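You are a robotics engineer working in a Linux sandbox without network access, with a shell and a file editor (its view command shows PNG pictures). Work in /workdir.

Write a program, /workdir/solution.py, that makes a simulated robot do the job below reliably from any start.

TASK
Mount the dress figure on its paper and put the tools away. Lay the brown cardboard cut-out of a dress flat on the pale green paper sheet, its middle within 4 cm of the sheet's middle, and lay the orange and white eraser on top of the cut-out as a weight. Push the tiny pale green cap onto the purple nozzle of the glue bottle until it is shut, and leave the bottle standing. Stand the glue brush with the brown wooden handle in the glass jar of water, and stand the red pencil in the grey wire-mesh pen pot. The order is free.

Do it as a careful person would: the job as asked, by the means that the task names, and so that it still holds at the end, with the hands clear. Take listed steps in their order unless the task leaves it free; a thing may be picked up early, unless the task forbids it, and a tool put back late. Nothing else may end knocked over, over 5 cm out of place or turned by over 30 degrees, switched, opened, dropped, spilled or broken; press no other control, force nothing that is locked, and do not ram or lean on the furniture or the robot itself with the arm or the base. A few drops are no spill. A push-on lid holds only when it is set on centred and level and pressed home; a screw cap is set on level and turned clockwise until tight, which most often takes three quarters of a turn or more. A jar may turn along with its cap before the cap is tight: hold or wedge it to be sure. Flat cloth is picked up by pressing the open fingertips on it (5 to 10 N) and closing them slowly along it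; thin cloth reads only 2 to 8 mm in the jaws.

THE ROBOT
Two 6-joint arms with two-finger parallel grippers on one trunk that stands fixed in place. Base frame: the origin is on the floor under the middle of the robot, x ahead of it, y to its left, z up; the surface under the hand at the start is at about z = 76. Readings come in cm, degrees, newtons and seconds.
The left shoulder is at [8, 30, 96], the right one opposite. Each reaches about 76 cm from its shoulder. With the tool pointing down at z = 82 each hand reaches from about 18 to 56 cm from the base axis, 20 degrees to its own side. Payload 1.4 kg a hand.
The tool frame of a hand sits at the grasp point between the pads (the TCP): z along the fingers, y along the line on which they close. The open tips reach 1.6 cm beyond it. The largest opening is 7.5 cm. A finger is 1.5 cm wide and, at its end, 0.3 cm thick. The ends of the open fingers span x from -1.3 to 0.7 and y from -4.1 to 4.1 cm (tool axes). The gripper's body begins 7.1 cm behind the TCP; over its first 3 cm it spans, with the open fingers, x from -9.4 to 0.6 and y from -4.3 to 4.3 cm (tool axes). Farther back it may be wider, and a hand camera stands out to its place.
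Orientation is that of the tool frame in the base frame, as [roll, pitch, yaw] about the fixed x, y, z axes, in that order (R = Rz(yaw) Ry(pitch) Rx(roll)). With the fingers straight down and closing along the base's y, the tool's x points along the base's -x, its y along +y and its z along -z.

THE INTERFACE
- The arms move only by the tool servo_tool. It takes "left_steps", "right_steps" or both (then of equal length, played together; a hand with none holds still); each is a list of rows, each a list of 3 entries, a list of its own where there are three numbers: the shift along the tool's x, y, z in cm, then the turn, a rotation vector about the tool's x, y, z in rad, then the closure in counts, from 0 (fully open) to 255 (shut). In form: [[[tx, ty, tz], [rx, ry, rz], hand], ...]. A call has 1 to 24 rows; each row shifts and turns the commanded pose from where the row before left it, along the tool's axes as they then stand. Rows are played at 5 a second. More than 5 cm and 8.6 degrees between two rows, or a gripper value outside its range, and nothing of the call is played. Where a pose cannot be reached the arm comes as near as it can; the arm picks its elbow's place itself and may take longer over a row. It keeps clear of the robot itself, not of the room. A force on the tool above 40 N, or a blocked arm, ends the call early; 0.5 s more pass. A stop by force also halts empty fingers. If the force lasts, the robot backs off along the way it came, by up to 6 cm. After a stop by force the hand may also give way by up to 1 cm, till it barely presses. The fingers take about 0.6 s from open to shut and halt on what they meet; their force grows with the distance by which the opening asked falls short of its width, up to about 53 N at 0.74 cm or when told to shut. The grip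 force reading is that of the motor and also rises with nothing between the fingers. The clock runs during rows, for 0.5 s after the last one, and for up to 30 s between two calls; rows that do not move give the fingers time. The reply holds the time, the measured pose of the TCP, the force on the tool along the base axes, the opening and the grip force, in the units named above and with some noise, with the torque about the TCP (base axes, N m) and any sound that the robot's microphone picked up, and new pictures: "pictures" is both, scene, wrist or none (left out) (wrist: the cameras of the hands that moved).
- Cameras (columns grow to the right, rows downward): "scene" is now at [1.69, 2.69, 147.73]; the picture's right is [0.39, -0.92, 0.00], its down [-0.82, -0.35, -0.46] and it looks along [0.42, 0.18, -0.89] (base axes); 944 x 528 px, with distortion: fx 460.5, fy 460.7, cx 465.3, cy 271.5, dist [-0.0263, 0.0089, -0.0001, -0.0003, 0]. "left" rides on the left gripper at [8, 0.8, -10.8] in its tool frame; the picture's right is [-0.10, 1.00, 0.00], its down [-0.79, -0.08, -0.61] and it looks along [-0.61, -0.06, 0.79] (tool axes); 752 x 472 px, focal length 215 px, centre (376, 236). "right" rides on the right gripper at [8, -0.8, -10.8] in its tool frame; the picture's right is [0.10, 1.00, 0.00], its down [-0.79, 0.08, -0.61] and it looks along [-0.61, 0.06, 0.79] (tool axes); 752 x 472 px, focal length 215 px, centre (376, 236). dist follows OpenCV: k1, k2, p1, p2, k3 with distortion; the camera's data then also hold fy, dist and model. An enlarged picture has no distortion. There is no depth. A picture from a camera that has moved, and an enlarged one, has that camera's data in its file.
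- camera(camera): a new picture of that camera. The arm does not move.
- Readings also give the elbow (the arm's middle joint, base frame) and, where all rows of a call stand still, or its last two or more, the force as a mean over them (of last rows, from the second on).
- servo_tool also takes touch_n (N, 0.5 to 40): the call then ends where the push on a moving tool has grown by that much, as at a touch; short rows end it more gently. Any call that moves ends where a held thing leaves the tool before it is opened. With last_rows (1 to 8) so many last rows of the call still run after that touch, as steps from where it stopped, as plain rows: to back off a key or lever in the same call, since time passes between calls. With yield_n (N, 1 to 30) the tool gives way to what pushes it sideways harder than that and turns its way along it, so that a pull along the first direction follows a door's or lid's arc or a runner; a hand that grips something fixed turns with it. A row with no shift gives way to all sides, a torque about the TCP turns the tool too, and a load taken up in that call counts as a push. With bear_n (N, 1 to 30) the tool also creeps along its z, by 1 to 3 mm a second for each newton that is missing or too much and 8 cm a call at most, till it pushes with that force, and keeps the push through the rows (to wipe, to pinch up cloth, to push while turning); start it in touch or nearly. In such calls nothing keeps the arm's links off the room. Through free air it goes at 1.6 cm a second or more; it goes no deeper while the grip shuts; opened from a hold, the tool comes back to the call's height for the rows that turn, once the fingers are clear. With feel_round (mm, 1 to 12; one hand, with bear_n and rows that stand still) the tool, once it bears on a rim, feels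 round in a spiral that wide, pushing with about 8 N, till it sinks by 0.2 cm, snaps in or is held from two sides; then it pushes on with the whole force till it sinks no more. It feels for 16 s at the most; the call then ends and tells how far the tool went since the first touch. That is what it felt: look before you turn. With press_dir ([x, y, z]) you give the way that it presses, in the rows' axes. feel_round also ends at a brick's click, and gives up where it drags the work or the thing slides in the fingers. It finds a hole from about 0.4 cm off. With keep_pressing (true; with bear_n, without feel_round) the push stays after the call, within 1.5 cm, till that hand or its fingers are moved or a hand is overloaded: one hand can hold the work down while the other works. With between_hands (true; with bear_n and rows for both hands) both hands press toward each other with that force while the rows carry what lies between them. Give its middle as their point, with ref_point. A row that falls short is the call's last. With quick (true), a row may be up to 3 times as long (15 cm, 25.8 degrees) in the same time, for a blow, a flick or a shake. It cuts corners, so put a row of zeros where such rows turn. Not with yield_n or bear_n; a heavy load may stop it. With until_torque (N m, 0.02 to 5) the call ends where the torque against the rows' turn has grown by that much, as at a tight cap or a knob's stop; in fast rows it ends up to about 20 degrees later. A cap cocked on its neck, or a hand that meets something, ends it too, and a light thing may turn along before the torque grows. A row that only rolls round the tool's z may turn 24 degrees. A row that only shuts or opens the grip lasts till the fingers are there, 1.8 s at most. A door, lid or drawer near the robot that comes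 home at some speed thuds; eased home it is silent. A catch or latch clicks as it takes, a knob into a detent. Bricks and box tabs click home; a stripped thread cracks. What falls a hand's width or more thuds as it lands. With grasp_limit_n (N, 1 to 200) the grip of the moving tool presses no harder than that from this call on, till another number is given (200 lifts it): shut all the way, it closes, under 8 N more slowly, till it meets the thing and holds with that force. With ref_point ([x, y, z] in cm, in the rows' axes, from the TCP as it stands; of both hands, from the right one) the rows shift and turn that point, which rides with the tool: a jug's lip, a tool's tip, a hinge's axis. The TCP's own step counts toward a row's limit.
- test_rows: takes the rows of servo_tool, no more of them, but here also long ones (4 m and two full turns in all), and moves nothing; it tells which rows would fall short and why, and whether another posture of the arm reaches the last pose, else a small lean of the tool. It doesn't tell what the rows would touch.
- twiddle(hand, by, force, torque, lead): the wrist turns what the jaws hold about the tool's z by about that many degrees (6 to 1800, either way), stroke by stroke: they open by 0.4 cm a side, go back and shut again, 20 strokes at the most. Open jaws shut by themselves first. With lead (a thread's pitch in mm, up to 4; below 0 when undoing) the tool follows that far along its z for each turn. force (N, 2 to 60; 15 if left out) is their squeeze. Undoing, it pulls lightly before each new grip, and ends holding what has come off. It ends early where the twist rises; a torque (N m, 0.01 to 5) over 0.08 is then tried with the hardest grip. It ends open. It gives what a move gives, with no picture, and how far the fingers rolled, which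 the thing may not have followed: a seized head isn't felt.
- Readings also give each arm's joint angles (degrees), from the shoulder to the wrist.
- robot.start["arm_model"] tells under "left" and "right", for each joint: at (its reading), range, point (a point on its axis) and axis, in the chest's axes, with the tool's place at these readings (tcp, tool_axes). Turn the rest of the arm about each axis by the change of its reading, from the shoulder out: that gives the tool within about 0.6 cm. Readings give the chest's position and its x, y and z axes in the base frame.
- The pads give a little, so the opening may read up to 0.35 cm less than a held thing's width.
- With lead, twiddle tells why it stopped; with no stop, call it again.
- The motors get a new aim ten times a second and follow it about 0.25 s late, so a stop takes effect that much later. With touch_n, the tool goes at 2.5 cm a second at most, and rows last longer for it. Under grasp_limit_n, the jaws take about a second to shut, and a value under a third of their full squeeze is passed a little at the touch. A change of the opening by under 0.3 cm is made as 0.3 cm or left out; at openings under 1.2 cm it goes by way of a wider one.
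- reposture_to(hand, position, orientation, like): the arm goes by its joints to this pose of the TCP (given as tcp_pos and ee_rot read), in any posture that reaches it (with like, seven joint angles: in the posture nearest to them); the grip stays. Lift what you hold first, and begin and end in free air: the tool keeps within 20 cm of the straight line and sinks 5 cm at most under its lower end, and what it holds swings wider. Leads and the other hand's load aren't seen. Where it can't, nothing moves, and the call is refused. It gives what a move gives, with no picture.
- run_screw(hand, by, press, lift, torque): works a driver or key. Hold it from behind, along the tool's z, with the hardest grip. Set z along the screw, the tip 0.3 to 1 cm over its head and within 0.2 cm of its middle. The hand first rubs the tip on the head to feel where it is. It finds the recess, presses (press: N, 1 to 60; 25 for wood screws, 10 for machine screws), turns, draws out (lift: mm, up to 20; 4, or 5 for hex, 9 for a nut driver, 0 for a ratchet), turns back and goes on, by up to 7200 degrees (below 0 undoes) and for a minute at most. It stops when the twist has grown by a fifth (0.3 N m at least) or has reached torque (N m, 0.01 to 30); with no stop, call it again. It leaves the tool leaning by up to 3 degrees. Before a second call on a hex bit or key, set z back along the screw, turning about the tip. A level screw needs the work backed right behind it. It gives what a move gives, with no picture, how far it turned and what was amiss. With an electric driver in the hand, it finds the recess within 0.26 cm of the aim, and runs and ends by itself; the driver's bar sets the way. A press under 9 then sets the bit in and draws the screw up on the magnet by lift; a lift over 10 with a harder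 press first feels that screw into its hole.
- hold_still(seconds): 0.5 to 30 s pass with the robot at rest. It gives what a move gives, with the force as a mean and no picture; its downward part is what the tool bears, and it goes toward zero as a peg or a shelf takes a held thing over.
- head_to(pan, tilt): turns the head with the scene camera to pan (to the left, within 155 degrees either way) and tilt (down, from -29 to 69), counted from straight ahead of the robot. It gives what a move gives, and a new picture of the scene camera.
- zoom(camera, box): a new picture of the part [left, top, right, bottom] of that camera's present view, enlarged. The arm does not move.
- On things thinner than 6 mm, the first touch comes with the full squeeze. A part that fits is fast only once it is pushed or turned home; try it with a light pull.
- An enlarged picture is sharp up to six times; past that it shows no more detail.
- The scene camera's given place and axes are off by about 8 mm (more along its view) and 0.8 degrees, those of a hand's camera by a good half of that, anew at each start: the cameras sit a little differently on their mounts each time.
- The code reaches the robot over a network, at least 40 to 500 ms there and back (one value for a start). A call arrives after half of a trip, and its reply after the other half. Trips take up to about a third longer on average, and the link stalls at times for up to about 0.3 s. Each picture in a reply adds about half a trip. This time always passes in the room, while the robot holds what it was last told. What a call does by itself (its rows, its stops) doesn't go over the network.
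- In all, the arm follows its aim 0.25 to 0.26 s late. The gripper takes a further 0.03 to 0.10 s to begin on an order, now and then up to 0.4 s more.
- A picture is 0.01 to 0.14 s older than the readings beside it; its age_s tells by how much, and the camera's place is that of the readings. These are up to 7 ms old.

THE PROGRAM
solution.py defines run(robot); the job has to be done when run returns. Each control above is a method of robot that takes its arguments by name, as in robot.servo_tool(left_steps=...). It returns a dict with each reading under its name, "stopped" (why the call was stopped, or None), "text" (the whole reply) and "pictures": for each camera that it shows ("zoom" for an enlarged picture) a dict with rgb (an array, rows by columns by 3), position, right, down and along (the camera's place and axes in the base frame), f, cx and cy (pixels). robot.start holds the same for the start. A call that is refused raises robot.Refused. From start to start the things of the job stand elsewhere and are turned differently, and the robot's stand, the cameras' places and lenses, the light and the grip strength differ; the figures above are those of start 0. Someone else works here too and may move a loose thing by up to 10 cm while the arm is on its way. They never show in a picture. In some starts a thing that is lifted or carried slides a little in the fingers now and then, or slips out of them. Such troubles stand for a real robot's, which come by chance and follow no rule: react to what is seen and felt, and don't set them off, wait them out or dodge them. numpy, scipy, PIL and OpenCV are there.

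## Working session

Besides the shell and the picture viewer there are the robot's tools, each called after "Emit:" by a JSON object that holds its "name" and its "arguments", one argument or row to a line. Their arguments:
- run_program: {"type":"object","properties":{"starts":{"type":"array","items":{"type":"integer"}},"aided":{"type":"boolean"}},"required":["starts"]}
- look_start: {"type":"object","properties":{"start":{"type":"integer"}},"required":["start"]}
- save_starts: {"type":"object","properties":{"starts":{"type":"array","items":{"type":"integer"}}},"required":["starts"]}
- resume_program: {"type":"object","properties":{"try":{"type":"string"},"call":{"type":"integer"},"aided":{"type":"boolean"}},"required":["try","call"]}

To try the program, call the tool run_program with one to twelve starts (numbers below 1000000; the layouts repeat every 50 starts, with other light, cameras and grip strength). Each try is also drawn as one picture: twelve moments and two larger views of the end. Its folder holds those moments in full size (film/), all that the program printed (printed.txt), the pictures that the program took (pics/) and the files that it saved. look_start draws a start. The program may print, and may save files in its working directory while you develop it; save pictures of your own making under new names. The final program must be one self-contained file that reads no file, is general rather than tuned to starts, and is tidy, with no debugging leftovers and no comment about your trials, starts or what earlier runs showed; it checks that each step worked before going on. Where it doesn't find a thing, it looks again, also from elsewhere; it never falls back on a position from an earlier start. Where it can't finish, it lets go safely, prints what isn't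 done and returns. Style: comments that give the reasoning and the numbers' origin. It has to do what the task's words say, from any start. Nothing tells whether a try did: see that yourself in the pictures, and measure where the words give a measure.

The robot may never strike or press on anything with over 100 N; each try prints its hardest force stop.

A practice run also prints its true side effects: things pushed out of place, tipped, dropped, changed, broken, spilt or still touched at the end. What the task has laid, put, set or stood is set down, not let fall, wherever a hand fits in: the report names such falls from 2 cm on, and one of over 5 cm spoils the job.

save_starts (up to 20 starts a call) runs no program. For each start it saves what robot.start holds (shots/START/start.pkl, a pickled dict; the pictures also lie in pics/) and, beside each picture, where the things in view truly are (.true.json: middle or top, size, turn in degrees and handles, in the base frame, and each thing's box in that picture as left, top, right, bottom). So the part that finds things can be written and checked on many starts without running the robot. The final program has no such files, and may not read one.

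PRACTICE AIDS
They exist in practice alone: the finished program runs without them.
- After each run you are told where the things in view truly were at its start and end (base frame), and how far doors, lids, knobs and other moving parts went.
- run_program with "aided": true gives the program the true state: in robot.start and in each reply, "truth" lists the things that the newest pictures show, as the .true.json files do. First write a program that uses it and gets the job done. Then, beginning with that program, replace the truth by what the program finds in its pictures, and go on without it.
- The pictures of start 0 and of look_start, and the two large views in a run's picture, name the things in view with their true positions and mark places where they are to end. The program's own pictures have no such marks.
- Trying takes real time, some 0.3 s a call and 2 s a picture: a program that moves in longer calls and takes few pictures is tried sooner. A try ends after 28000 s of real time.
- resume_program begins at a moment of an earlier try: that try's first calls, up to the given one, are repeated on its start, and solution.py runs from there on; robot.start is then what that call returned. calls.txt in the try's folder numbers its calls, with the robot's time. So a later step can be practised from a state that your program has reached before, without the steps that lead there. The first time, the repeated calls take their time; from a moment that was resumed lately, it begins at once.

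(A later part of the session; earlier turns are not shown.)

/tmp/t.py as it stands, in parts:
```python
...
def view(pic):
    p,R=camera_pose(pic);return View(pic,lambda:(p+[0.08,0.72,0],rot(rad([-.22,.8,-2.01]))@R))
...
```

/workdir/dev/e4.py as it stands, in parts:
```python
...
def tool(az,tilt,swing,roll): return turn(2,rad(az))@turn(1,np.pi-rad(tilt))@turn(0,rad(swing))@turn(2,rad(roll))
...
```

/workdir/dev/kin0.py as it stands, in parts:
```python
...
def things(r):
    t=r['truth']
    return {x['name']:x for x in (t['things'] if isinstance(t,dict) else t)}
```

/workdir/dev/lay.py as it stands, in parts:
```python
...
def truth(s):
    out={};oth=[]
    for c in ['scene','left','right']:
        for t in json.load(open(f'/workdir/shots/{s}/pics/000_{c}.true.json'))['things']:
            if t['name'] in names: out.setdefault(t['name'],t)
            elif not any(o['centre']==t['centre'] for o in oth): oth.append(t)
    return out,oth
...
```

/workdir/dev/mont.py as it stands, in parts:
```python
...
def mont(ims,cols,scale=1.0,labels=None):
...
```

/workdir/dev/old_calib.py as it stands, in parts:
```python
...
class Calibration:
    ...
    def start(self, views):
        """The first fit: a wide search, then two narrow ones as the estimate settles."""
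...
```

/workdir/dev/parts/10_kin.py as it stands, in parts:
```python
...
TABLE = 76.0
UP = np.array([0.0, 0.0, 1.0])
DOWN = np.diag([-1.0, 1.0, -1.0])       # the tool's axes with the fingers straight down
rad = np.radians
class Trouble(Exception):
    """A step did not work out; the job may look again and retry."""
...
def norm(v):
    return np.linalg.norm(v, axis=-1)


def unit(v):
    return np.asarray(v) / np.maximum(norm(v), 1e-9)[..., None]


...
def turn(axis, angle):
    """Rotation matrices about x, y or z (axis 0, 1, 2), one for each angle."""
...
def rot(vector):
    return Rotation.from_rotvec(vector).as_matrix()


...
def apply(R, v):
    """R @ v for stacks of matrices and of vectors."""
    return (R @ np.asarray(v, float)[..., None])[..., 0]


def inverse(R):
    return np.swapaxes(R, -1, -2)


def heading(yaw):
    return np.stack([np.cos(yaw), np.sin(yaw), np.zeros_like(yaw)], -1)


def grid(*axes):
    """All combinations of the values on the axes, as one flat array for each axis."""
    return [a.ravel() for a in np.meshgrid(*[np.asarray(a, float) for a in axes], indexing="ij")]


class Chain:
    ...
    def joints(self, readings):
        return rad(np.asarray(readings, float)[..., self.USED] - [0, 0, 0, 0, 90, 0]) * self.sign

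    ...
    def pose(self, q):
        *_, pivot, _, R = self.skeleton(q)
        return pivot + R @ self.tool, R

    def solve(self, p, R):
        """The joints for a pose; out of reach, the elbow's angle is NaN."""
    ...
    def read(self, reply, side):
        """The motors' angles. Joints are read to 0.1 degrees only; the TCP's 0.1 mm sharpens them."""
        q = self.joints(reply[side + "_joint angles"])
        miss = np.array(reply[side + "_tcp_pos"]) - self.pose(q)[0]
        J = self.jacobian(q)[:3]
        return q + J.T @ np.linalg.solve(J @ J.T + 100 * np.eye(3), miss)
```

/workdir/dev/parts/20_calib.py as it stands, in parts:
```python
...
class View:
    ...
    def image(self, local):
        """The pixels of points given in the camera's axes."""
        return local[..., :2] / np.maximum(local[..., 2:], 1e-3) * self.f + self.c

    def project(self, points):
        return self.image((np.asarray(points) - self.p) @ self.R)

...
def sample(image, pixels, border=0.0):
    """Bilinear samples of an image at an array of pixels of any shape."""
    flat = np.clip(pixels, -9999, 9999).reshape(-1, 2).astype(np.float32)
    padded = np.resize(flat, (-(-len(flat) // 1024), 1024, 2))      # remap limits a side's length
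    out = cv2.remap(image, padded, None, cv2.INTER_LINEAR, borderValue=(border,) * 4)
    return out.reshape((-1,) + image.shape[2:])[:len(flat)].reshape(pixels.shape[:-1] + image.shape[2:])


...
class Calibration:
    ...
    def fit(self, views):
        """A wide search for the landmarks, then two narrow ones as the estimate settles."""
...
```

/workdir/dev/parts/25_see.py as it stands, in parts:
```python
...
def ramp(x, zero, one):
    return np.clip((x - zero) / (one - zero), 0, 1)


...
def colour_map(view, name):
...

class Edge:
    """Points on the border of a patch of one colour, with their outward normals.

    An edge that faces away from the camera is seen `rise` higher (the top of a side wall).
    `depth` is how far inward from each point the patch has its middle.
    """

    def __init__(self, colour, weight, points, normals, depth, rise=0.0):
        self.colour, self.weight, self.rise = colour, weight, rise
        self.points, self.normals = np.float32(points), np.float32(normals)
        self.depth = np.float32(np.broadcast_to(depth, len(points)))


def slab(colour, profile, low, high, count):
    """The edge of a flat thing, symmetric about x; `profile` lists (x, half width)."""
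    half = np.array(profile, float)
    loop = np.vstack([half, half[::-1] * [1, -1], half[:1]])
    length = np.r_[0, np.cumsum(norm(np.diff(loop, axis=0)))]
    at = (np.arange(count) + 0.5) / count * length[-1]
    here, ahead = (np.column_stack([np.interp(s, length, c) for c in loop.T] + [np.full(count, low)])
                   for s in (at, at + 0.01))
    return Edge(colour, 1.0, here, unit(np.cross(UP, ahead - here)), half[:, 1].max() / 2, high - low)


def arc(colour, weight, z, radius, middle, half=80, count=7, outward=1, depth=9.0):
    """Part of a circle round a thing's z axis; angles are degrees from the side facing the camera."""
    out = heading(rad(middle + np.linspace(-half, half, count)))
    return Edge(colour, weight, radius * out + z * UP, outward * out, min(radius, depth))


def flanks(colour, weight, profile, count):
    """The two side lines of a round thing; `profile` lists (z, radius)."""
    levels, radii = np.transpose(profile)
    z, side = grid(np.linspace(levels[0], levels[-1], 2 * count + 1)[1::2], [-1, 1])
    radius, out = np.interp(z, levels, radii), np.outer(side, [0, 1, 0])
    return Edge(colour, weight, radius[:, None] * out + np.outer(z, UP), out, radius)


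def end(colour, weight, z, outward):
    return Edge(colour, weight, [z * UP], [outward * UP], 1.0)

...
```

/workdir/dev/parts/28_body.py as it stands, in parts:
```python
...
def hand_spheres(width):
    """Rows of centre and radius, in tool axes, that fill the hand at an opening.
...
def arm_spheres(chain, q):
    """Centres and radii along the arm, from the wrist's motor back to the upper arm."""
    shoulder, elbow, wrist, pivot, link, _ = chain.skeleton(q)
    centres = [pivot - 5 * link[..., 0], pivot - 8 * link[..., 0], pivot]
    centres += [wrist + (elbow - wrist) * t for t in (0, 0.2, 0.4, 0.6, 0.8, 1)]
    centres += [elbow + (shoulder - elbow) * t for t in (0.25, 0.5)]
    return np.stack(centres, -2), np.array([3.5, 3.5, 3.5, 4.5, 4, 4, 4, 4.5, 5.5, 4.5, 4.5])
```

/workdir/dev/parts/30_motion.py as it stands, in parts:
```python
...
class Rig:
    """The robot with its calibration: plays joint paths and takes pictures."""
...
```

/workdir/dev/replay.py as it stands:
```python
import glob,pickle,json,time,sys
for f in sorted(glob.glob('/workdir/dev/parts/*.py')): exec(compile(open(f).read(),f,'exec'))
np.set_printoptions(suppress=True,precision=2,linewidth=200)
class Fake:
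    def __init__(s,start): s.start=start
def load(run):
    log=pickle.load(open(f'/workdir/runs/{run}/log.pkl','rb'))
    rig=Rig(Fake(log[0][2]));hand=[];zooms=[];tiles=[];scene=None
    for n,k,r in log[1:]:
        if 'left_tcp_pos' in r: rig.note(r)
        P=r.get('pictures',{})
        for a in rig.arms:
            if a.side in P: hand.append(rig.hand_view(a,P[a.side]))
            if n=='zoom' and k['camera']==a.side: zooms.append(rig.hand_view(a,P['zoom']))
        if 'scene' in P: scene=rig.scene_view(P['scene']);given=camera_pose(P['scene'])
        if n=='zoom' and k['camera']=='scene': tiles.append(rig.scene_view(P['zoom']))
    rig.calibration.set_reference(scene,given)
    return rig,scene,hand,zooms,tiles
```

View /tmp/m.png

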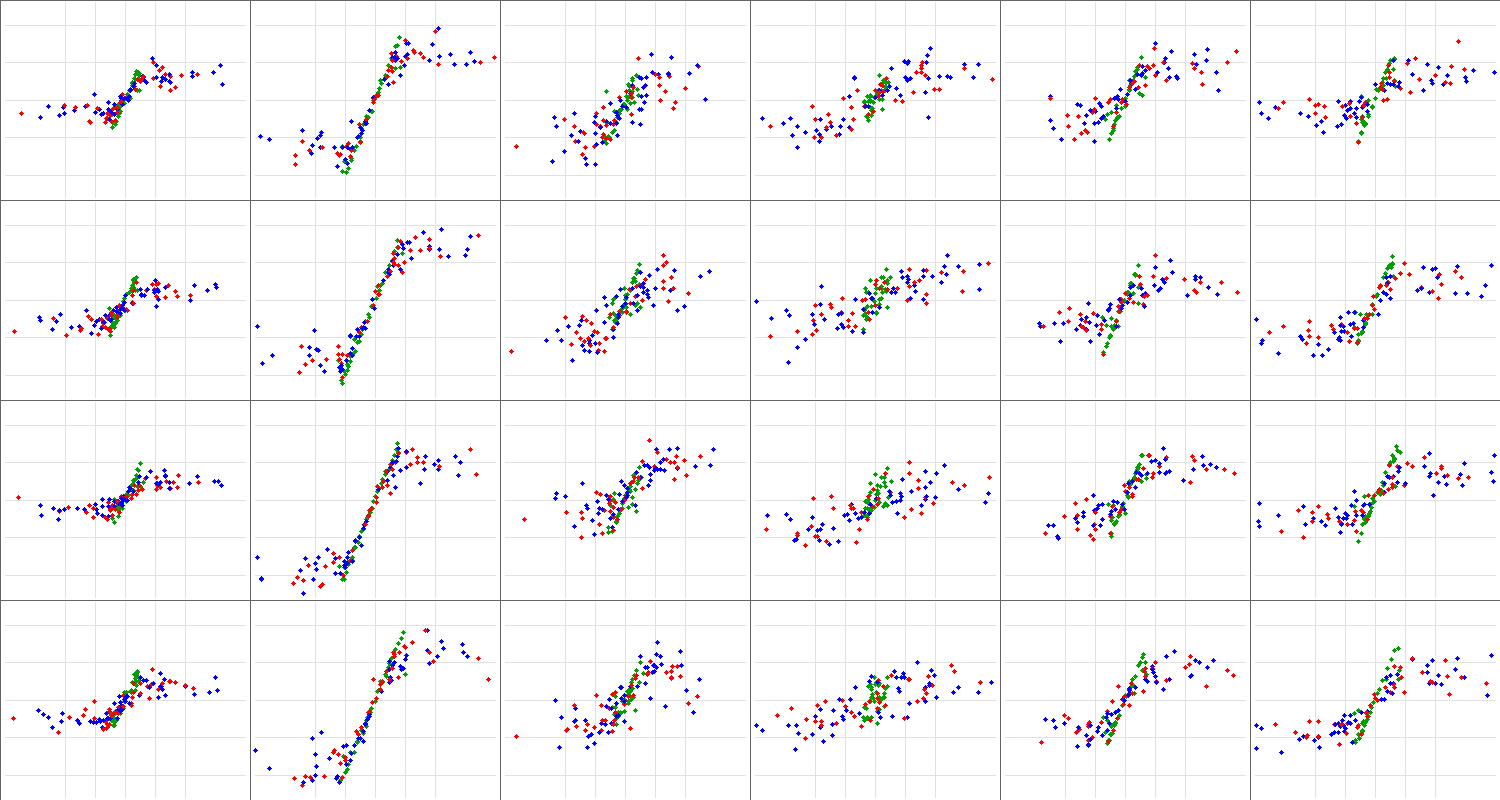

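```bash
cd /workdir
python3 - <<'E'
p='/workdir/dev/parts/25_see.py';s=open(p).read()
s=s[:s.index('class Edge:')]+'''class Edge:
    """Points on the border of a patch of one colour, with their outward normals.

    An edge that faces away from the camera is seen `rise` higher (the top of a side wall).
    `depth` is how far inward from each point the patch has its middle.
    """

    def __init__(self, colour, weight, points, normals, depth, rise=0.0):
        self.colour, self.weight, self.rise = colour, weight, rise
        self.points, self.normals = np.float32(points), np.float32(normals)
        self.depth = np.float32(np.broadcast_to(depth, len(points)))


def slab(colour, profile, low, high, count):
    """The edge of a flat thing, symmetric about its x axis; `profile` lists (x, half width)."""
    half = np.array(profile, float)
    loop = np.vstack([half, half[::-1] * [1, -1], half[:1]])
    length = np.r_[0, np.cumsum(norm(np.diff(loop, axis=0)))]
    at = (np.arange(count) + 0.5) / count * length[-1]
    here, ahead = (np.column_stack([np.interp(s, length, c) for c in loop.T] + [np.full(count, low)])
                   for s in (at, at + 0.01))
    return Edge(colour, 1.0, here, unit(np.cross(UP, ahead - here)), half[:, 1].max() / 2, high - low)


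def arc(colour, weight, x, radius, middle, half=80, count=7, outward=1, depth=9.0):
    """Part of a circle round a thing's x axis; angles are degrees from the side facing the camera."""
    out = turn(0, rad(middle + np.linspace(-half, half, count))) @ UP
    return Edge(colour, weight, radius * out + [x, 0, 0], outward * out, min(radius, depth))


def flanks(colour, weight, profile, count):
    """The two side lines of a round thing; `profile` lists (x, radius)."""
    stations, radii = np.transpose(profile)
    x, side = grid(np.linspace(stations[0], stations[-1], 2 * count + 1)[1::2], [-1, 1])
    radius = np.interp(x, stations, radii)
    return Edge(colour, weight, np.column_stack([x, radius * side, 0 * x]), np.outer(side, [0, 1, 0]), radius)


def end(colour, weight, x, outward):
    return Edge(colour, weight, [[x, 0, 0]], [[outward, 0, 0]], 1.0)


class Shape:
    """What a thing looks like. Its x axis is its long one; round things spin on it to face a camera.

    On the table it has the attitude `rest`, its origin `level` above the top, and looks the same again
    after a turn by `symmetry` (0: any turn). The first edge's colour shows `core` above its origin.
    `bulk` lists cylinders (from x, to x, radius) that hold it. A score of `sure` is a clear sighting.
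    """

    def __init__(self, edges, bulk, sure, symmetry=0.0, flat=False, rest=np.eye(3), level=0.0, core=0.0, step=0.5):
        self.edges, self.bulk, self.sure, self.flat = edges, bulk, sure, flat
        self.rest, self.level, self.core, self.step = rest, level, core, step
        self.reach = max(norm((edge.points @ rest.T)[:, :2]).max() for edge in edges)
        self.turns = np.arange(0, symmetry, min(1.3 * step / self.reach, 0.3)) if symmetry else np.zeros(1)
        self.slides = np.diag([1, 1, 1, 1, 1, 1 / self.reach])[[0, 1, 5] if symmetry else [0, 1]]

    def score(self, view, p, R, gap):
        """For each pose, the share of the outline that shows as a step in colour (1: all of it)."""
        p = np.reshape(p, (-1, 3))
        eye, R = view.p - p, np.broadcast_to(R, (len(p), 3, 3))
        if not self.flat:
            side = unit(np.cross(eye, R[..., 0]))
            R = np.stack([R[..., 0], side, np.cross(R[..., 0], side)], -1)
        axes, origin = np.float32(inverse(R) @ view.R), np.float32(-eye @ view.R)[:, None]
        total = 0.0
        for edge in self.edges:
            points, normals = edge.points @ axes + origin, edge.normals @ axes
            if edge.rise:
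                points += edge.rise * axes[:, 2:] * (np.sum(points * normals, -1, keepdims=True) > 0)
            pairs = np.stack([points - np.minimum(gap, edge.depth)[:, None] * normals, points + gap * normals])
            inner, outer = sample(colour_map(view, edge.colour), view.image(pairs), np.nan)
            step = np.nan_to_num(inner - outer)
            soft = 0.08 if edge.colour == "grey" else 0.4      # glass and mesh are faint
            total = total + edge.weight * (1 + soft) * np.mean(step / (np.abs(step) + soft), -1)
        return total / sum(edge.weight for edge in self.edges)

    def search(self, view, middle, radius, count=3):
        """The likeliest poses on the table within `radius` of `middle`, from one picture."""
        x, y = grid(*[np.arange(-radius, radius, self.step)] * 2)
        p = np.column_stack([x + middle[0], y + middle[1], np.full(len(x), TABLE + self.level)])
        shown = sample(colour_map(view, self.edges[0].colour), view.project(p + self.core * UP)) > 0.3
        p, Rs = p[shown & (np.hypot(x, y) < radius)], turn(2, self.turns) @ self.rest
        scores = np.array([self.score(view, p, R, self.step) for R in Rs] if len(p) else [[]])
        found = []
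        while len(found) < count and scores.size and scores.max() > 0.25:
            k, i = np.unravel_index(scores.argmax(), scores.shape)
            found.append((p[i], Rs[k]))
            scores[:, norm(p - p[i]) < 3] = 0
        return found

    def refine(self, views, p, R, moves, gaps):
        """Climbs the score over `moves` (rows of shift and turn for a step of 1 cm), ever finer."""
        steps = np.transpose(grid(*[[0, -1, 1]] * len(moves))) @ moves
        for gap in gaps:
            for size in (gap, gap / 2, gap / 4):
                for _ in range(5):
                    ps, Rs = p + size * steps[:, :3], rot(size * steps[:, 3:]) @ R
                    best = sum(self.score(view, ps, Rs, gap) for view in views).argmax()
                    p, R = ps[best], Rs[best]
                    if best == 0:
                        break
        return p, R


# Sizes in cm, measured on enlarged pictures.
UPRIGHT = turn(1, -np.pi / 2)
DRESS = [(-8.6, 2.4), (-8.2, 2.35), (-7.65, 0.65), (-3.95, 0.65), (-3.8, 3.35), (-1.5, 3.25), (0.3, 2.7),
         (1.75, 1.95), (2.85, 1.3), (4.5, 1.65), (6.2, 2.2), (6.95, 0.6), (8.0, 0.75), (8.6, 0.3)]
CAP = [(0, 0.75), (2.3, 0.52)]
SHAPES = {
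    "sheet": Shape([slab("sheet", [(-14.75, 10.5), (14.75, 10.5)], 0.1, 0.1, 40)], [], 0.55, np.pi, True, step=1.5),
    "cut-out": Shape([slab("brown", DRESS, 0.2, 0.3, 56)], [], 0.58, 2 * np.pi, True, core=0.3, step=0.6),
    # Only the orange sleeve stands out; the white end juts 2.3 cm from one of its ends.
    "eraser": Shape([slab("orange", [(-1.95, 1.1), (1.95, 1.1)], -0.6, 0.6, 24)], [(-4.2, 4.2, 1.0)], 0.5,
                    np.pi, True, level=0.6, core=0.6, step=0.4),
    "pencil": Shape([flanks("red", 1, [(-6.7, 0.39), (6.7, 0.39)], 12), end("red", 0.1, -6.7, -1),
                     end("red", 0.1, 6.7, 1)], [(-8.8, 8.8, 0.4)], 0.6, np.pi, level=0.4),
    "brush": Shape([flanks("brown", 1, [(-9.2, 0.2), (-1, 0.55), (2, 0.58), (4.8, 0.48)], 10),
                    flanks("brown", 0.3, [(7.1, 0.85), (9.2, 0.9)], 2), end("brown", 0.1, -9.2, -1),
                    end("brown", 0.1, 4.8, 1), end("brown", 0.1, 7.1, -1), end("brown", 0.1, 9.2, 1)],
                   [(-9.2, 9.2, 0.7)], 0.72, 2 * np.pi, level=0.6),
    "cap": Shape([flanks("mint", 1, CAP, 4), arc("mint", 0.8, *CAP[0], 0), arc("mint", 0.8, *CAP[1], 180)],
                 [(0, 2.3, 0.75)], 0.6, rest=UPRIGHT, core=1.2, step=0.3),
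    "bottle": Shape([flanks("purple", 1, [(9.3, 1.12), (10.5, 1.1)], 3), arc("purple", 1, 9.3, 1.12, 0),
                     arc("purple", 0.7, 10.5, 1.1, 180), flanks("purple", 0.5, [(11.6, 0.33), (12.8, 0.17)], 3),
                     flanks("label", 0.8, [(2, 1.95), (6, 1.95)], 4)],
                    [(0, 8.5, 2.0), (8.5, 10.6, 1.3), (10.6, 13.1, 0.7)], 0.42, rest=UPRIGHT, core=10.0, step=0.4),
    "jar": Shape([arc("grey", 1.5, 4.8, 3.15, 180, count=11), arc("grey", 0.7, 4.8, 3.15, 0, 50),
                  flanks("grey", 1, [(0.5, 3.45), (4.8, 3.45)], 4), arc("grey", 1, 0, 3.4, 0)],
                 [(0, 8.8, 3.5)], 0.52, rest=UPRIGHT, core=4.8, step=0.4),
    "pot": Shape([arc("grey", 1, 0.3, 3.8, 180), arc("grey", 1, 0, 3.95, 0), flanks("grey", 1, [(1, 3.9), (9, 3.9)], 5),
                  arc("grey", 1, 9.8, 4.0, 180, count=11, depth=0.2),
                  arc("grey", 1, 9.3, 3.75, 180, 60, outward=-1, depth=0.2),
                  arc("grey", 1, 9.6, 3.75, 0, 60, outward=-1, depth=0.2)],
                 [(0, 9.8, 4.0)], 0.4, rest=UPRIGHT, core=0.3, step=0.4),
}


class Thing:
    """A thing of the job and its pose as last seen (None before it is found)."""

    def __init__(self, name):
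        self.name, self.shape, self.p, self.R = name, SHAPES[name], None, None

    def at(self, x):
        return self.p + x * self.R[:, 0]
'''
open(p,'w').write(s)
E
cat >> dev/parts/28_body.py <<'E'


def load_spheres(shape, hold):
    """Spheres, in tool axes, that fill a thing held at the pose `hold` in the tool's frame."""
    p, R = hold
    bulk = shape.bulk or [(-shape.reach, shape.reach, 1.0)]
    return np.array([[*(p + x * R[:, 0]), r] for low, high, r in bulk
                     for x in np.linspace(low + r, high - r, 2 + int((high - low) / 3))])


class Space:
    """The room for an arm at one opening and with one load, among the given things."""

    FLOOR = TABLE + 15.0                # travel above this passes over the bottle, the tallest thing
    # The robot's plate, with the arms' bases on it: its corner nearest the table.
    PLATE = np.array([16.5, 42.0, 85.0])

    def __init__(self, arm, things, width, load=np.zeros((0, 4))):
        self.arm, self.chain = arm, arm.chain
        self.hand, self.loaded = np.vstack([hand_spheres(width), load]), len(load)
        self.cylinders = [(thing.at((low + high) / 2), thing.R[:, 0], (high - low) / 2, r)
                          for thing in things if thing.p is not None for low, high, r in thing.shape.bulk]

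    def gaps(self, q):
        """For each posture: the least gap to anything, and the height of the hand's lowest point."""
        p, R = self.chain.pose(q)
        hand = p[..., None, :] + self.hand[:, :3] @ inverse(R)
        links, link_radii = arm_spheres(self.chain, q)
        points, radii = np.concatenate([hand, links], -2), np.r_[self.hand[:, 3], link_radii]
        beyond = np.stack([points[..., 0], np.abs(points[..., 1]), -points[..., 2]], -1) - self.PLATE * [1, 1, -1]
        gap = norm(np.maximum(beyond, 0)) + np.minimum(beyond.max(-1), 0)
        gap[..., -4:] = 99              # the elbow and upper arm stand on the plate
        for middle, axis, half, radius in self.cylinders:
            along = (points - middle) @ axis
            out = np.stack([np.abs(along) - half, norm(points - middle - along[..., None] * axis) - radius], -1)
            gap = np.minimum(gap, norm(np.maximum(out, 0)) + np.minimum(out.max(-1), 0))
        # The fingers' ends and the load may meet the table; the hand may not meet its own arm.
        height = points[..., 2] - TABLE
        raised = np.r_[self.hand[:len(self.hand) - self.loaded, 2] < -3, [False] * self.loaded, link_radii > 0]
        gap = np.minimum(gap, np.where(raised, height, 99)) - radii
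        free = (self.hand[:, 2] > -6) | (self.hand[:, 0] > 4)
        own = norm(hand[..., free, None, :] - links[..., None, 4:, :]) - self.hand[free, 3, None] - link_radii[4:]
        return np.minimum(gap.min(-1), own.min((-1, -2))), (points[..., 2] - radii).min(-1)

    def slack(self, q):
        """Degrees to the nearest joint limit; the arm follows badly within 14 of a straight elbow."""
        low = np.maximum(self.chain.low, [-9, -9, rad(14) - self.chain.bend, -9, -9, -9])
        motors = q - self.arm.offset
        return np.nan_to_num(np.degrees(np.minimum(motors - low, self.chain.high - motors)).min(-1), nan=-99)

    def strain(self, q):
        """A cost for each posture: it grows near limits and obstacles, and is infinite at them."""
        slack = self.slack(q)
        cost, usable = np.full(slack.shape, np.inf), slack > 2
        gap = self.gaps(q[usable])[0]
        cost[usable] = np.where(gap > 0.5, 2 * ramp(slack[usable], 14, 2) ** 2 + 3 * ramp(gap, 3, 0.5) ** 2, np.inf)
        return cost

    def line(self, p, R, goal):
        """Joint waypoints for a straight move of the TCP."""
        q = self.chain.solve(np.linspace(p, goal, 2 + int(norm(goal - p) / 1.5))[1:], R)
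        if self.slack(q).min() < -1:
            raise Trouble("the arm cannot reach along its way")
        return q

    def route(self, start, goal):
        """Joint waypoints that keep clear and do their travel above the floor level.

        The shortest way is sought in a graph of both ends, raised copies of them and a few high postures.
        """
        nodes = [start, goal]
        for q in (start, goal):
            p, R = self.chain.pose(q)
            inward = unit((self.chain.base - p) * [1, 1, 0])
            nodes += [self.chain.solve(p + side + up * UP, R) for up in (0, 5, 10, 15, 22)
                      for side in (0 * UP, 4 * inward, 10 * inward, [5, 0, 0], [11, 0, 0])][1:]
            nodes += [np.r_[q[0], rad([shoulder, 70, 60]), share * q[4:]] for shoulder in (5, 25) for share in (0, 1)]
        nodes = np.array(nodes)
        nodes = np.vstack([nodes[:2], nodes[2:][np.isfinite(self.strain(nodes[2:]))]])
        # An end that is tight or low already must not bar every way from it.
        gaps, lowest = self.gaps(nodes[:2])
        needed, ground = min(1.0, gaps.min() - 0.2), min(TABLE + 2.0, lowest.min() - 0.3)
        first, second = np.triu_indices(len(nodes), 1)
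        q = np.linspace(nodes[first], nodes[second], 7)
        gap, low = self.gaps(q)
        steps = np.diff(self.chain.pose(q)[0], axis=0)
        turning = np.abs(q[1] - q[0]).max(-1)
        danger = 6 * ramp(low, self.FLOOR, self.FLOOR - 8) + 6 * ramp(gap, 4, 0.5) ** 2
        lengths = (norm(steps) + 10 * turning + (danger[1:] + danger[:-1]) / 2 * (norm(steps[..., :2]) + 10 * turning))
        graph = np.zeros((len(nodes),) * 2)
        graph[first, second] = np.where((gap.min(0) > needed) & (low.min(0) > ground), 3 + lengths.sum(0), 0)
        while True:
            before = dijkstra(graph, directed=False, indices=1, return_predecessors=True)[1]
            if before[0] < 0:
                raise Trouble("there is no clear way")
            way = [0]
            while way[-1] != 1:
                way.append(before[way[-1]])
            gap, low = self.gaps(np.linspace(nodes[way[:-1]], nodes[way[1:]], 40))
            blocked = np.flatnonzero((gap.min(0) <= needed) | (low.min(0) <= ground))
            if len(blocked) == 0:
                return nodes[way[1:]]
            for k in blocked:
                graph[way[k], way[k + 1]] = graph[way[k + 1], way[k]] = 0
E
sed -i 's/^from scipy.optimize import.*/from scipy.sparse.csgraph import dijkstra/; /^import copy/d' dev/parts/10_kin.py
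cat > dev/parts/35_plan.py <<'E'


# ---------------------------------------------------------------- choosing grasps and places

class Poses:
    """A stack of poses with a cost for each."""

    def __init__(self, p, R, cost):
        self.p, self.R, self.cost = np.reshape(p, (-1, 3)), np.reshape(R, (-1, 3, 3)), np.reshape(cost, -1)


def pinches(thing, stations, yaws, tilts, rolls, height, lowest):
    """Tool poses whose pads pass through a point of the thing, with the tips `lowest` above the table.

    `stations` are (x along the thing, cost). Tilt (degrees) is about the line of closing and is
    positive with the camera underneath; roll lifts one finger above the other.
    """
    k, yaw, tilt, roll = grid(range(len(stations)), rad(yaws), rad(tilts), rad(rolls))
    x, cost = np.array(stations, float)[k.astype(int)].T
    R = turn(2, yaw + np.arctan2(-thing.R[0, 1], thing.R[1, 1])) @ turn(0, roll) @ turn(1, -tilt) @ DOWN
    # The flat tip, 1.6 cm beyond the TCP, is 1.4 cm wide: a tilt puts its corner lower.
    tip = TABLE + lowest + 0.68 * np.abs(R[:, 2, 0]) + 1.5 * np.abs(R[:, 2, 1])
    point = (thing.p + np.outer(x, thing.R[:, 0])) * [1, 1, 0] + (TABLE + height) * UP
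    return point + R[..., 2] * ((tip - point[:, 2]) / R[:, 2, 2] - 1.6)[:, None], R, cost + (roll / rad(10)) ** 2, tilt


class Step:
    """One step of the job: how its thing is gripped and where it is to go."""

    TILTS = [-20, -10, 0, 10, 20, 30, 40, 48]       # beyond these the hand's body meets the table
    YAWS = rad(np.arange(0, 360, 10))

    def __init__(self, thing, target):
        self.thing, self.target = thing, target

    def others(self, things, *more):
        return [thing for thing in things if thing is not self.thing and thing not in more]


class MountFigure(Step):
    text = "lay the cut-out on the sheet"
    opening, widths, squeeze, rise, touches = 5.6, (1.9, 4.2), 12, 4.0, True

    def grasps(self):
        """Across the waist, whose notch centres the figure in the jaws."""
        p, R, cost, tilt = pinches(self.thing, [(2.95, 0)], [0, 180], self.TILTS, [0], 0.15, 0.0)
        return Poses(p, R, cost + (tilt / rad(25)) ** 2)

    def places(self):
        """The sheet's middle, or up to 2.4 cm off it where the arm needs that."""
        yaw, off, way = grid(self.YAWS, [0, 1.2, 2.4], rad([-45, 0, 45]))
        p = self.target.p + off[:, None] * heading(way) + 0.05 * UP
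        return Poses(p, turn(2, yaw), (off / 1.5) ** 2)


class WeighDown(Step):
    text = "lay the eraser on the cut-out"
    opening, widths, squeeze, rise, touches = 5.0, (0.7, 2.7), 15, 4.0, False

    def grasps(self):
        p, R, cost, tilt = pinches(self.thing, [(0, 0)], [0, 180], self.TILTS + [55, 60], [-20, -10, 0, 10, 20], 0.7, 0.2)
        return Poses(p, R, cost + (tilt / rad(30)) ** 2)

    def places(self):
        """On the skirt, the figure's broadest part, and best along the figure."""
        yaw, x = grid(self.YAWS, [-0.9, -2.0, 0.2])
        p = self.target.p + np.outer(x, self.target.R[:, 0]) + 0.9 * UP
        return Poses(p, turn(2, yaw) @ self.target.R, 0.7 * np.sin(yaw) ** 2 + 0.5 * np.abs(x + 0.9))


class CapBottle(Step):
    text = "push the cap onto the bottle"
    opening, widths, squeeze, rise, touches = 3.6, (0.6, 1.7), 30, 3.5, False
    SEAT = 10.7                         # the height of the shut cap's rim

    def grasps(self):
        p, R, cost, tilt = pinches(self.thing, [(0, 0)], np.arange(0, 360, 10), [-10, 0, 15, 30], [0], 1.3, 0.8)
        return Poses(p, R, cost + (tilt / rad(12)) ** 2)

    def places(self):
        return Poses(np.tile(self.target.at(self.SEAT), (len(self.YAWS), 1)), turn(2, self.YAWS) @ UPRIGHT, 0 * self.YAWS)


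class StandIn(Step):
    """Stands a stick in a vessel, its +x end down (the brush's bristles)."""

    opening, widths, squeeze, touches = 3.2, (0.25, 1.3), 40, True

    def __init__(self, thing, target):
        super().__init__(thing, target)
        self.text = f"stand the {thing.name} in the {target.name}"
        self.depth = target.shape.bulk[0][1]
        self.rise = self.depth + 1.5
        self.ends = [0, np.pi] if thing.name == "pencil" else [0]

    def grasps(self):
        """So far up the stick that the fingers stay above the rim."""
        stations = [(-3.5, 0.3), (-5, 0), (-6.5, 0.5)]
        stations += [(-x, cost) for x, cost in stations if len(self.ends) > 1]
        p, R, cost, tilt = pinches(self.thing, stations, [0, 180], self.TILTS, [0], self.thing.shape.level, 0.0)
        return Poses(p, R, cost + (tilt / rad(60)) ** 2)

    def places(self):
        """The lower end just above the bottom; a lean keeps the shaft and that end equally far from the wall."""
        yaw, lean, side, flip = grid(self.YAWS, rad([-18, 0, 10, 18]), rad([-15, 0, 15]), self.ends)
        down = turn(2, yaw) @ turn(0, side) @ turn(1, np.pi / 2 - lean)
        axis = down[..., 0]
        foot = self.target.p + 1.0 * UP - axis * [1, 1, 0] / axis[:, 2:] * (self.depth - 1) / 2
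        slant = np.arccos(-axis[:, 2])
        return Poses(foot - self.thing.shape.bulk[0][1] * axis, down @ turn(2, flip), ((slant - rad(15)) / rad(15)) ** 2)


def held_at(tool_p, tool_R, p, R):
    """The pose (p, R) in the frame of the tool."""
    return apply(inverse(tool_R), p - tool_p), inverse(tool_R) @ R


def best_pose(space, poses, rise, tries=None):
    """The cheapest of the tool's poses that is clear, as is the pose `rise` above it: (cost, index)."""
    low, high = (space.chain.solve(poses.p + up * UP, poses.R) for up in (0, rise))
    cost = np.where(np.minimum(space.slack(low), space.slack(high)) > 2, poses.cost, np.inf)
    usable = np.isfinite(cost)
    cost[usable] += space.strain(low[usable]) + 0.5 * space.strain(high[usable])
    return cost


def releases(step, arm, things, hold, places):
    """The tool's poses for the thing's places, costed for this arm and this hold."""
    R = places.R @ hold[1].T
    tools = Poses(places.p - R @ hold[0], R, places.cost + (1 + R[:, 2, 2]) ** 2)
    tools.cost = best_pose(Space(arm, step.others(things), step.opening - 1.5), tools, step.rise)
    return tools


def plan(step, arms, things, places):
    """The cheapest way to do a step with one hold: (cost, arm, the tool's p and R at the grasp)."""
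    thing, grasps, best = step.thing, step.grasps(), (np.inf, None, None, None)
    for arm in arms:
        costs = best_pose(Space(arm, step.others(things), step.opening), grasps, 4.0)
        for k in np.argsort(costs):
            if costs[k] >= best[0] - 0.1:
                break
            hold = held_at(grasps.p[k], grasps.R[k], thing.p, thing.R)
            cost = costs[k] + releases(step, arm, things, hold, places).cost.min()
            if cost < best[0]:
                best = cost, arm, grasps.p[k], grasps.R[k]
    return best
E
cat > dev/t_plan.py <<'E'
exec(open('/workdir/dev/replay.py').read())
sys.path.insert(0,'/workdir/dev');from lay import truth
NAME={'sheet':'green paper sheet','cut-out':'cardboard dress cut-out','eraser':'eraser','pencil':'pencil','brush':'glue brush','cap':'glue bottle cap','bottle':'glue bottle','jar':'brush water jar','pot':'pen pot'}
def world(s):
    T=truth(s)[0];W={}
    for n in NAME:
        t=T.get(NAME[n]);w=Thing(n)
        if t is None: W[n]=w;continue
        y=rad(t.get('yaw',0)+(90 if n=='cut-out' else 0));c=np.array(t['centre'],float)
        if n=='sheet': c=np.mean(t['corners'],0)
        w.p=np.r_[(c+heading(np.array(y))*{'eraser':-1.15,'pencil':.4}.get(n,0))[:2],76+w.shape.level];w.R=turn(2,y)@w.shape.rest;W[n]=w
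    return W
if __name__=='__main__':
  for s in ([int(a) for a in sys.argv[1:]] or range(50)):
    rig=Rig(Fake(pickle.load(open(f'/workdir/shots/{s}/start.pkl','rb'))));W=world(s);things=list(W.values());o=[];t=time.time()
    for st in (MountFigure(W['cut-out'],W['sheet']),WeighDown(W['eraser'],W['cut-out']),CapBottle(W['cap'],W['bottle']),StandIn(W['pencil'],W['pot']),StandIn(W['brush'],W['jar'])):
        if st.thing.p is None or st.target.p is None: o.append('?');continue
        pl=st.places();c,arm,p,R=plan(st,rig.arms,things,pl)
        if arm is None: o.append(st.thing.name[:3]+' NONE');continue
        rel=releases(st,arm,things,held_at(p,R,st.thing.p,st.thing.R),pl);k=rel.cost.argmin()
        o.append(f"{st.thing.name[:3]} {arm.side[0]} {c:.1f} t{np.degrees(np.arcsin(-R[2,0])):.0f}>{np.degrees(np.arccos(-rel.R[k,2,2])):.0f}")
        st.thing.p,st.thing.R=pl.p[k],pl.R[k]
    print(s,' | '.join(o),f'{time.time()-t:.0f}s')
E
python3 dev/t_plan.py
```

```text
0 cut r 0.6 t20>20 | era NONE | cap NONE | pen l 0.3 t-10>62 | bru l 0.3 t-10>62 1s
1 cut r 0.2 t-10>10 | era l 3.1 t-0>10 | cap NONE | pen l 0.4 t-10>62 | bru l 0.3 t-10>62 0s
2 cut r 0.7 t-10>10 | era r 3.7 t39>41 | cap NONE | pen l 1.2 t10>82 | bru l 0.3 t-10>62 1s
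3 cut r 7.4 t30>30 | era r 2.5 t29>31 | cap NONE | pen l 0.3 t-10>62 | bru NONE 1s
4 cut r 2.1 t-20>20 | era r 5.0 t19>28 | cap NONE | pen l 2.1 t-0>72 | bru NONE 1s
5 cut r 0.2 t-10>10 | era r 1.8 t20>22 | cap NONE | pen NONE | bru l 0.3 t-10>62 0s
6 cut r 1.2 t20>20 | era r 7.9 t-9>22 | cap NONE | pen l 0.3 t-10>62 | bru l 1.2 t10>71 1s
7 cut r 0.0 t-0>0 | era r 9.1 t-19>28 | cap NONE | pen l 1.9 t-20>52 | bru l 0.3 t20>52 0s
8 cut r 3.0 t40>40 | era r 5.2 t28>36 | cap NONE | pen l 0.3 t-10>62 | bru l 0.3 t-10>62 0s
9 cut r 1.3 t-10>10 | era r 3.7 t39>41 | cap NONE | pen l 0.3 t-10>62 | bru NONE 1s
10 cut r 4.7 t-20>20 | era r 2.7 t29>31 | cap NONE | pen r 0.6 t-0>72 | bru l 3.7 t10>80 1s
11 cut r 0.0 t-0>0 | era r 3.7 t39>41 | cap NONE | pen l 0.6 t30>52 | bru l 0.5 t-10>71 1s
12 cut r 0.0 t-0>0 | era r 1.4 t-20>20 | cap NONE | pen l 0.5 t-10>71 | bru l 0.3 t-10>62 1s
13 cut r 0.9 t10>10 | era r 2.4 t30>30 | cap NONE | pen l 0.3 t-10>62 | bru l 0.3 t-10>62 0s
14 cut r 0.6 t20>20 | era r 1.9 t40>40 | cap NONE | pen l 1.6 t10>82 | bru l 0.4 t-10>62 1s
15 cut r 0.0 t-0>0 | era r 4.7 t-0>20 | cap NONE | pen l 0.5 t-10>62 | bru NONE 1s
16 cut r 0.5 t-10>10 | era r 1.4 t-20>20 | cap NONE | pen l 0.3 t-10>62 | bru NONE 1s
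17 cut r 3.5 t-20>20 | era r 2.8 t-0>10 | cap NONE | pen l 0.3 t-10>62 | bru l 0.6 t-20>52 1s
18 cut r 0.0 t-0>0 | era r 6.2 t-19>28 | cap NONE | pen l 0.3 t-10>62 | bru NONE 0s
19 cut r 0.0 t-0>0 | era NONE | cap NONE | pen l 0.5 t-0>72 | bru l 0.3 t-10>62 1s
20 cut r 0.0 t-0>0 | era r 1.4 t30>30 | cap NONE | pen l 0.3 t-10>62 | bru l 0.3 t-10>62 1s
21 cut r 0.2 t-10>10 | era r 1.8 t30>30 | cap NONE | pen l 0.3 t-10>62 | bru l 0.3 t-10>62 1s
22 cut r 0.0 t-0>0 | era r 6.0 t19>28 | cap NONE | pen l 0.4 t-10>62 | bru l 0.3 t-10>62 0s
23 cut r 0.1 t-0>0 | era r 2.9 t40>40 | cap NONE | pen r 4.9 t20>92 | bru l 0.7 t10>62 0s
24 cut r 0.0 t-0>0 | era r 2.2 t30>30 | cap NONE | pen l 0.3 t-10>62 | bru l 0.5 t-10>71 1s
25 cut r 0.4 t10>10 | era r 0.5 t20>20 | cap NONE | pen l 0.5 t-10>62 | bru l 0.5 t-0>72 0s
26 cut r 0.2 t-10>10 | era r 1.0 t-0>10 | cap NONE | pen l 0.3 t-10>62 | bru l 0.3 t-10>62 1s
27 cut NONE | era r 0.1 t-10>10 | cap NONE | pen r 0.9 t20>52 | bru NONE 0s
28 cut r 0.0 t-0>0 | era r 4.4 t20>22 | cap NONE | pen l 0.5 t30>52 | bru l 0.8 t10>82 0s
29 cut NONE | era r 2.2 t-20>22 | cap NONE | pen r 0.5 t-0>72 | bru r 2.7 t30>50 1s
30 cut r 0.4 t10>10 | era r 1.5 t30>30 | cap NONE | pen l 0.5 t-10>71 | bru NONE 1s
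31 cut r 0.1 t-0>0 | era r 2.1 t20>22 | cap NONE | pen l 0.8 t-0>80 | bru l 0.4 t-10>62 1s
32 cut r 0.0 t-0>0 | era r 2.4 t29>31 | cap NONE | pen l 0.5 t30>52 | bru l 0.5 t-0>72 0s
33 cut r 2.1 t30>30 | era NONE | cap NONE | pen l 2.0 t10>70 | bru l 0.5 t-0>72 1s
34 cut r 0.2 t10>10 | era NONE | cap NONE | pen l 3.2 t10>82 | bru l 0.4 t20>61 1s
35 cut r 0.0 t-0>0 | era r 2.5 t29>31 | cap NONE | pen l 1.6 t10>82 | bru l 2.7 t20>92 1s
36 cut r 0.8 t-10>10 | era r 3.3 t29>31 | cap NONE | pen l 3.0 t10>82 | bru l 0.4 t-10>62 1s
37 cut r 0.0 t-0>0 | era r 2.9 t20>22 | cap NONE | pen l 3.3 t-10>62 | bru l 1.9 t10>82 1s
38 cut r 0.7 t20>20 | era NONE | cap NONE | pen l 0.4 t-10>62 | bru l 0.4 t20>61 0s
39 cut r 0.0 t-0>0 | era l 0.2 t-10>10 | cap NONE | pen l 2.5 t-0>72 | bru l 3.2 t10>80 0s
40 cut r 0.2 t-10>10 | era r 2.5 t-20>22 | cap NONE | pen l 1.1 t-10>62 | bru l 0.5 t-0>72 1s
41 cut r 4.9 t30>30 | era r 0.7 t-20>20 | cap NONE | pen l 0.3 t-10>62 | bru l 2.1 t-10>63 1s
42 cut r 1.1 t20>20 | era NONE | cap NONE | pen l 0.3 t-10>62 | bru l 0.3 t-10>62 0s
43 cut r 0.9 t10>10 | era r 4.3 t-9>22 | cap NONE | pen l 0.3 t-10>62 | bru l 0.5 t-0>72 1s
44 cut r 0.2 t-10>10 | era r 4.3 t-9>22 | cap NONE | pen l 2.0 t20>92 | bru l 2.3 t-0>72 0s
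45 cut r 5.5 t40>40 | era r 4.7 t19>28 | cap NONE | pen l 0.4 t-10>62 | bru l 0.3 t20>52 0s
46 cut r 0.2 t-10>10 | era r 2.2 t20>22 | cap NONE | pen l 0.3 t-10>62 | bru l 0.3 t-10>62 0s
47 cut r 0.0 t-0>0 | era l 1.2 t-20>20 | cap NONE | pen l 0.7 t30>42 | bru NONE 0s
48 cut r 0.0 t-0>0 | era r 3.9 t20>22 | cap NONE | pen NONE | bru l 0.3 t-10>62 0s
49 cut r 0.6 t-10>10 | era r 3.4 t39>41 | cap NONE | pen l 3.8 t20>92 | bru NONE 1s
```

```bash
cd /workdir; python3 - <<'E'
p='dev/t_plan.py';s=open(p).read()
s=s.replace("if arm is None: o.append(st.thing.name[:3]+' NONE');continue","""if arm is None:
            g=st.grasps();d=[]
            for a in rig.arms:
                sp=Space(a,st.others(things),st.opening);q=a.chain.solve(g.p,g.R);ok=sp.slack(q)>2
                d.append(f"{a.side[0]}:ik{ok.sum()} gap{sp.gaps(q[ok])[0].max() if ok.any() else 0:.1f} ok{np.isfinite(best_pose(sp,g,4.)).sum()}")
            o.append(f"{st.thing.name[:3]} NONE {st.thing.p[:2]} yaw{np.degrees(np.arctan2(st.thing.R[1,0],st.thing.R[0,0])):.0f} -> {st.target.p[:2]} {d}");continue""")
s=s.replace("    print(s,' | '.join(o),f'{time.time()-t:.0f}s')","    o=[x for x in o if 'NONE' in x or '?' in x or float(x.split()[2])>4 or len(sys.argv)>1]\n    if o: print(s,' | '.join(o))")
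open(p,'w').write(s)
p='dev/parts/25_see.py';s=open(p).read()
s=s.replace("[(0, 8.5, 2.0), (8.5, 10.6, 1.3), (10.6, 13.1, 0.7)]","[(0, 8.5, 2.0), (8.5, 10.5, 1.2), (10.5, 13.1, 0.6)]")
open(p,'w').write(s)
p='dev/parts/35_plan.py';s=open(p).read()
s=s.replace("    tools.cost = best_pose(Space(arm, step.others(things), step.opening - 1.5), tools, step.rise)","    space = Space(arm, step.others(things), step.opening - 1.5)\n    space.cylinders = [c for c in space.cylinders if not step.meets(c[0])]\n    tools.cost = best_pose(space, tools, step.rise)")
s=s.replace('''    def others(self, things, *more):
        return [thing for thing in things if thing is not self.thing and thing not in more]
''','''    def others(self, things):
        return [thing for thing in things if thing is not self.thing]

    def meets(self, middle):
        """Whether the hand is meant to come right up to the obstacle with this middle."""
        return False
''').replace('''    def grasps(self):
        p, R, cost, tilt = pinches(self.thing, [(0, 0)], np.arange''','''    def meets(self, middle):
        return norm(middle - self.target.at(11)) < 2

    def grasps(self):
        p, R, cost, tilt = pinches(self.thing, [(0, 0)], np.arange''')
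open(p,'w').write(s)
E
python3 dev/t_plan.py
```

```text
0 era NONE [65.62  1.06] yaw81 -> [34.  -6.9] ['l:ik0 gap0.0 ok0', 'r:ik5 gap-2.6 ok0']
3 cut r 7.4 t30>30 | bru NONE [22.4 19.8] yaw12 -> [58.6 -0.2] ['l:ik34 gap-4.0 ok0', 'r:ik29 gap-5.7 ok0']
4 era r 5.0 t19>28 | bru NONE [25.7 36.2] yaw-54 -> [41.1  4.8] ['l:ik38 gap2.1 ok0', 'r:ik0 gap0.0 ok0']
5 pen NONE [32.2  19.24] yaw-9 -> [65.8  8.9] ['l:ik44 gap2.9 ok6', 'r:ik18 gap0.4 ok0']
6 era r 7.9 t-9>22
7 era r 9.1 t-19>28
8 era r 5.2 t28>36
9 bru NONE [23.6 21.4] yaw95 -> [56.2  1.9] ['l:ik29 gap-0.2 ok0', 'r:ik16 gap-1.8 ok0']
10 cut r 4.7 t-20>20
15 era r 4.7 t-0>20 | bru NONE [32.7 43.8] yaw-12 -> [65.2 -1.9] ['l:ik26 gap3.2 ok8', 'r:ik0 gap0.0 ok0']
16 bru NONE [22.9 20.9] yaw42 -> [57.9 -0.8] ['l:ik37 gap-1.8 ok0', 'r:ik16 gap-5.7 ok0']
18 era r 6.2 t-19>28 | bru NONE [45.8 22.2] yaw-1 -> [ 56.1 -13.5] ['l:ik24 gap4.1 ok17', 'r:ik0 gap0.0 ok0']
19 era NONE [ 76.31 -18.87] yaw111 -> [ 39.  -11.9] ['l:ik0 gap0.0 ok0', 'r:ik0 gap0.0 ok0']
22 era r 6.0 t19>28
23 pen r 4.9 t20>92
27 cut NONE [ 30.3 -36.3] yaw-128 -> [ 15.62 -25.4 ] ['l:ik0 gap0.0 ok0', 'r:ik13 gap3.1 ok2'] | bru NONE [45.4  6.5] yaw-63 -> [ 46.5 -38.7] ['l:ik22 gap4.1 ok19', 'r:ik13 gap3.8 ok6']
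28 era r 4.4 t20>22
29 cut NONE [ 21.9 -42.9] yaw-57 -> [ 12.1  -21.85] ['l:ik0 gap0.0 ok0', 'r:ik6 gap2.2 ok1']
30 cap l 6.3 t30>30 | bru NONE [30.7 28.3] yaw-28 -> [53.4 -0.8] ['l:ik19 gap2.7 ok5', 'r:ik0 gap0.0 ok0']
31 cap l 6.3 t30>30
33 era NONE [66.59 -7.66] yaw29 -> [ 34.  -11.9] ['l:ik0 gap0.0 ok0', 'r:ik20 gap-0.9 ok0']
34 era NONE [ 71.9  -19.67] yaw-80 -> [ 34.  -16.9] ['l:ik0 gap0.0 ok0', 'r:ik0 gap0.0 ok0']
38 era NONE [69.83 -5.27] yaw112 -> [ 34.  -11.9] ['l:ik1 gap-2.4 ok0', 'r:ik0 gap0.0 ok0']
41 cut r 4.9 t30>30
42 era NONE [70.98  2.65] yaw-89 -> [34.  -6.9] ['l:ik0 gap0.0 ok0', 'r:ik0 gap0.0 ok0']
43 era r 4.3 t-9>22
44 era r 4.3 t-9>22
45 cut r 5.5 t40>40 | era r 4.7 t19>28
46 cap l 6.3 t30>30
47 bru NONE [28.5 21.5] yaw46 -> [61.4 -7.8] ['l:ik39 gap2.3 ok3', 'r:ik14 gap-1.9 ok0']
48 pen NONE [30.29 26.33] yaw-43 -> [52.2 15.7] ['l:ik51 gap2.6 ok5', 'r:ik0 gap0.0 ok0']
49 bru NONE [29.4 36.3] yaw84 -> [48.1  7.1] ['l:ik40 gap2.2 ok3', 'r:ik5 gap-0.0 ok0']
```

```bash
cd /workdir; cat > /tmp/c.py <<'E'
exec(open('/workdir/dev/replay.py').read())
sys.path.insert(0,'/workdir/dev');from mont import mont
rig,scene,hand,zooms,tiles=load('009_start79');rig.calibration.fit(hand);ims=[]
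for v in [hand[i] for i in (1,3,4,5)]+[scene]:
    im=(255*(v.rgb[...,::-1]/255.)**.5).astype(np.uint8).copy()
    for z,c in ((89,(0,0,255)),(85,(0,255,0))):
        P=np.c_[np.full(43,16.3),np.arange(-42,43,2),np.full(43,z)]
        for p,u in zip(P,v.project(P)):
            if (p-v.p)@v.R[:,2]>1 and np.abs(u).max()<2000: cv2.circle(im,tuple(np.rint(u).astype(int)),1,c,-1)
    ims.append(im[:472,:752] if v is not scene else im[56:,96:848])
cv2.imwrite('/tmp/m.png',mont(ims+[cv2.imread('runs/009_start79/film.png')[-472:,:752]],2))
E
python3 /tmp/c.py
```

```text
(no output)
```

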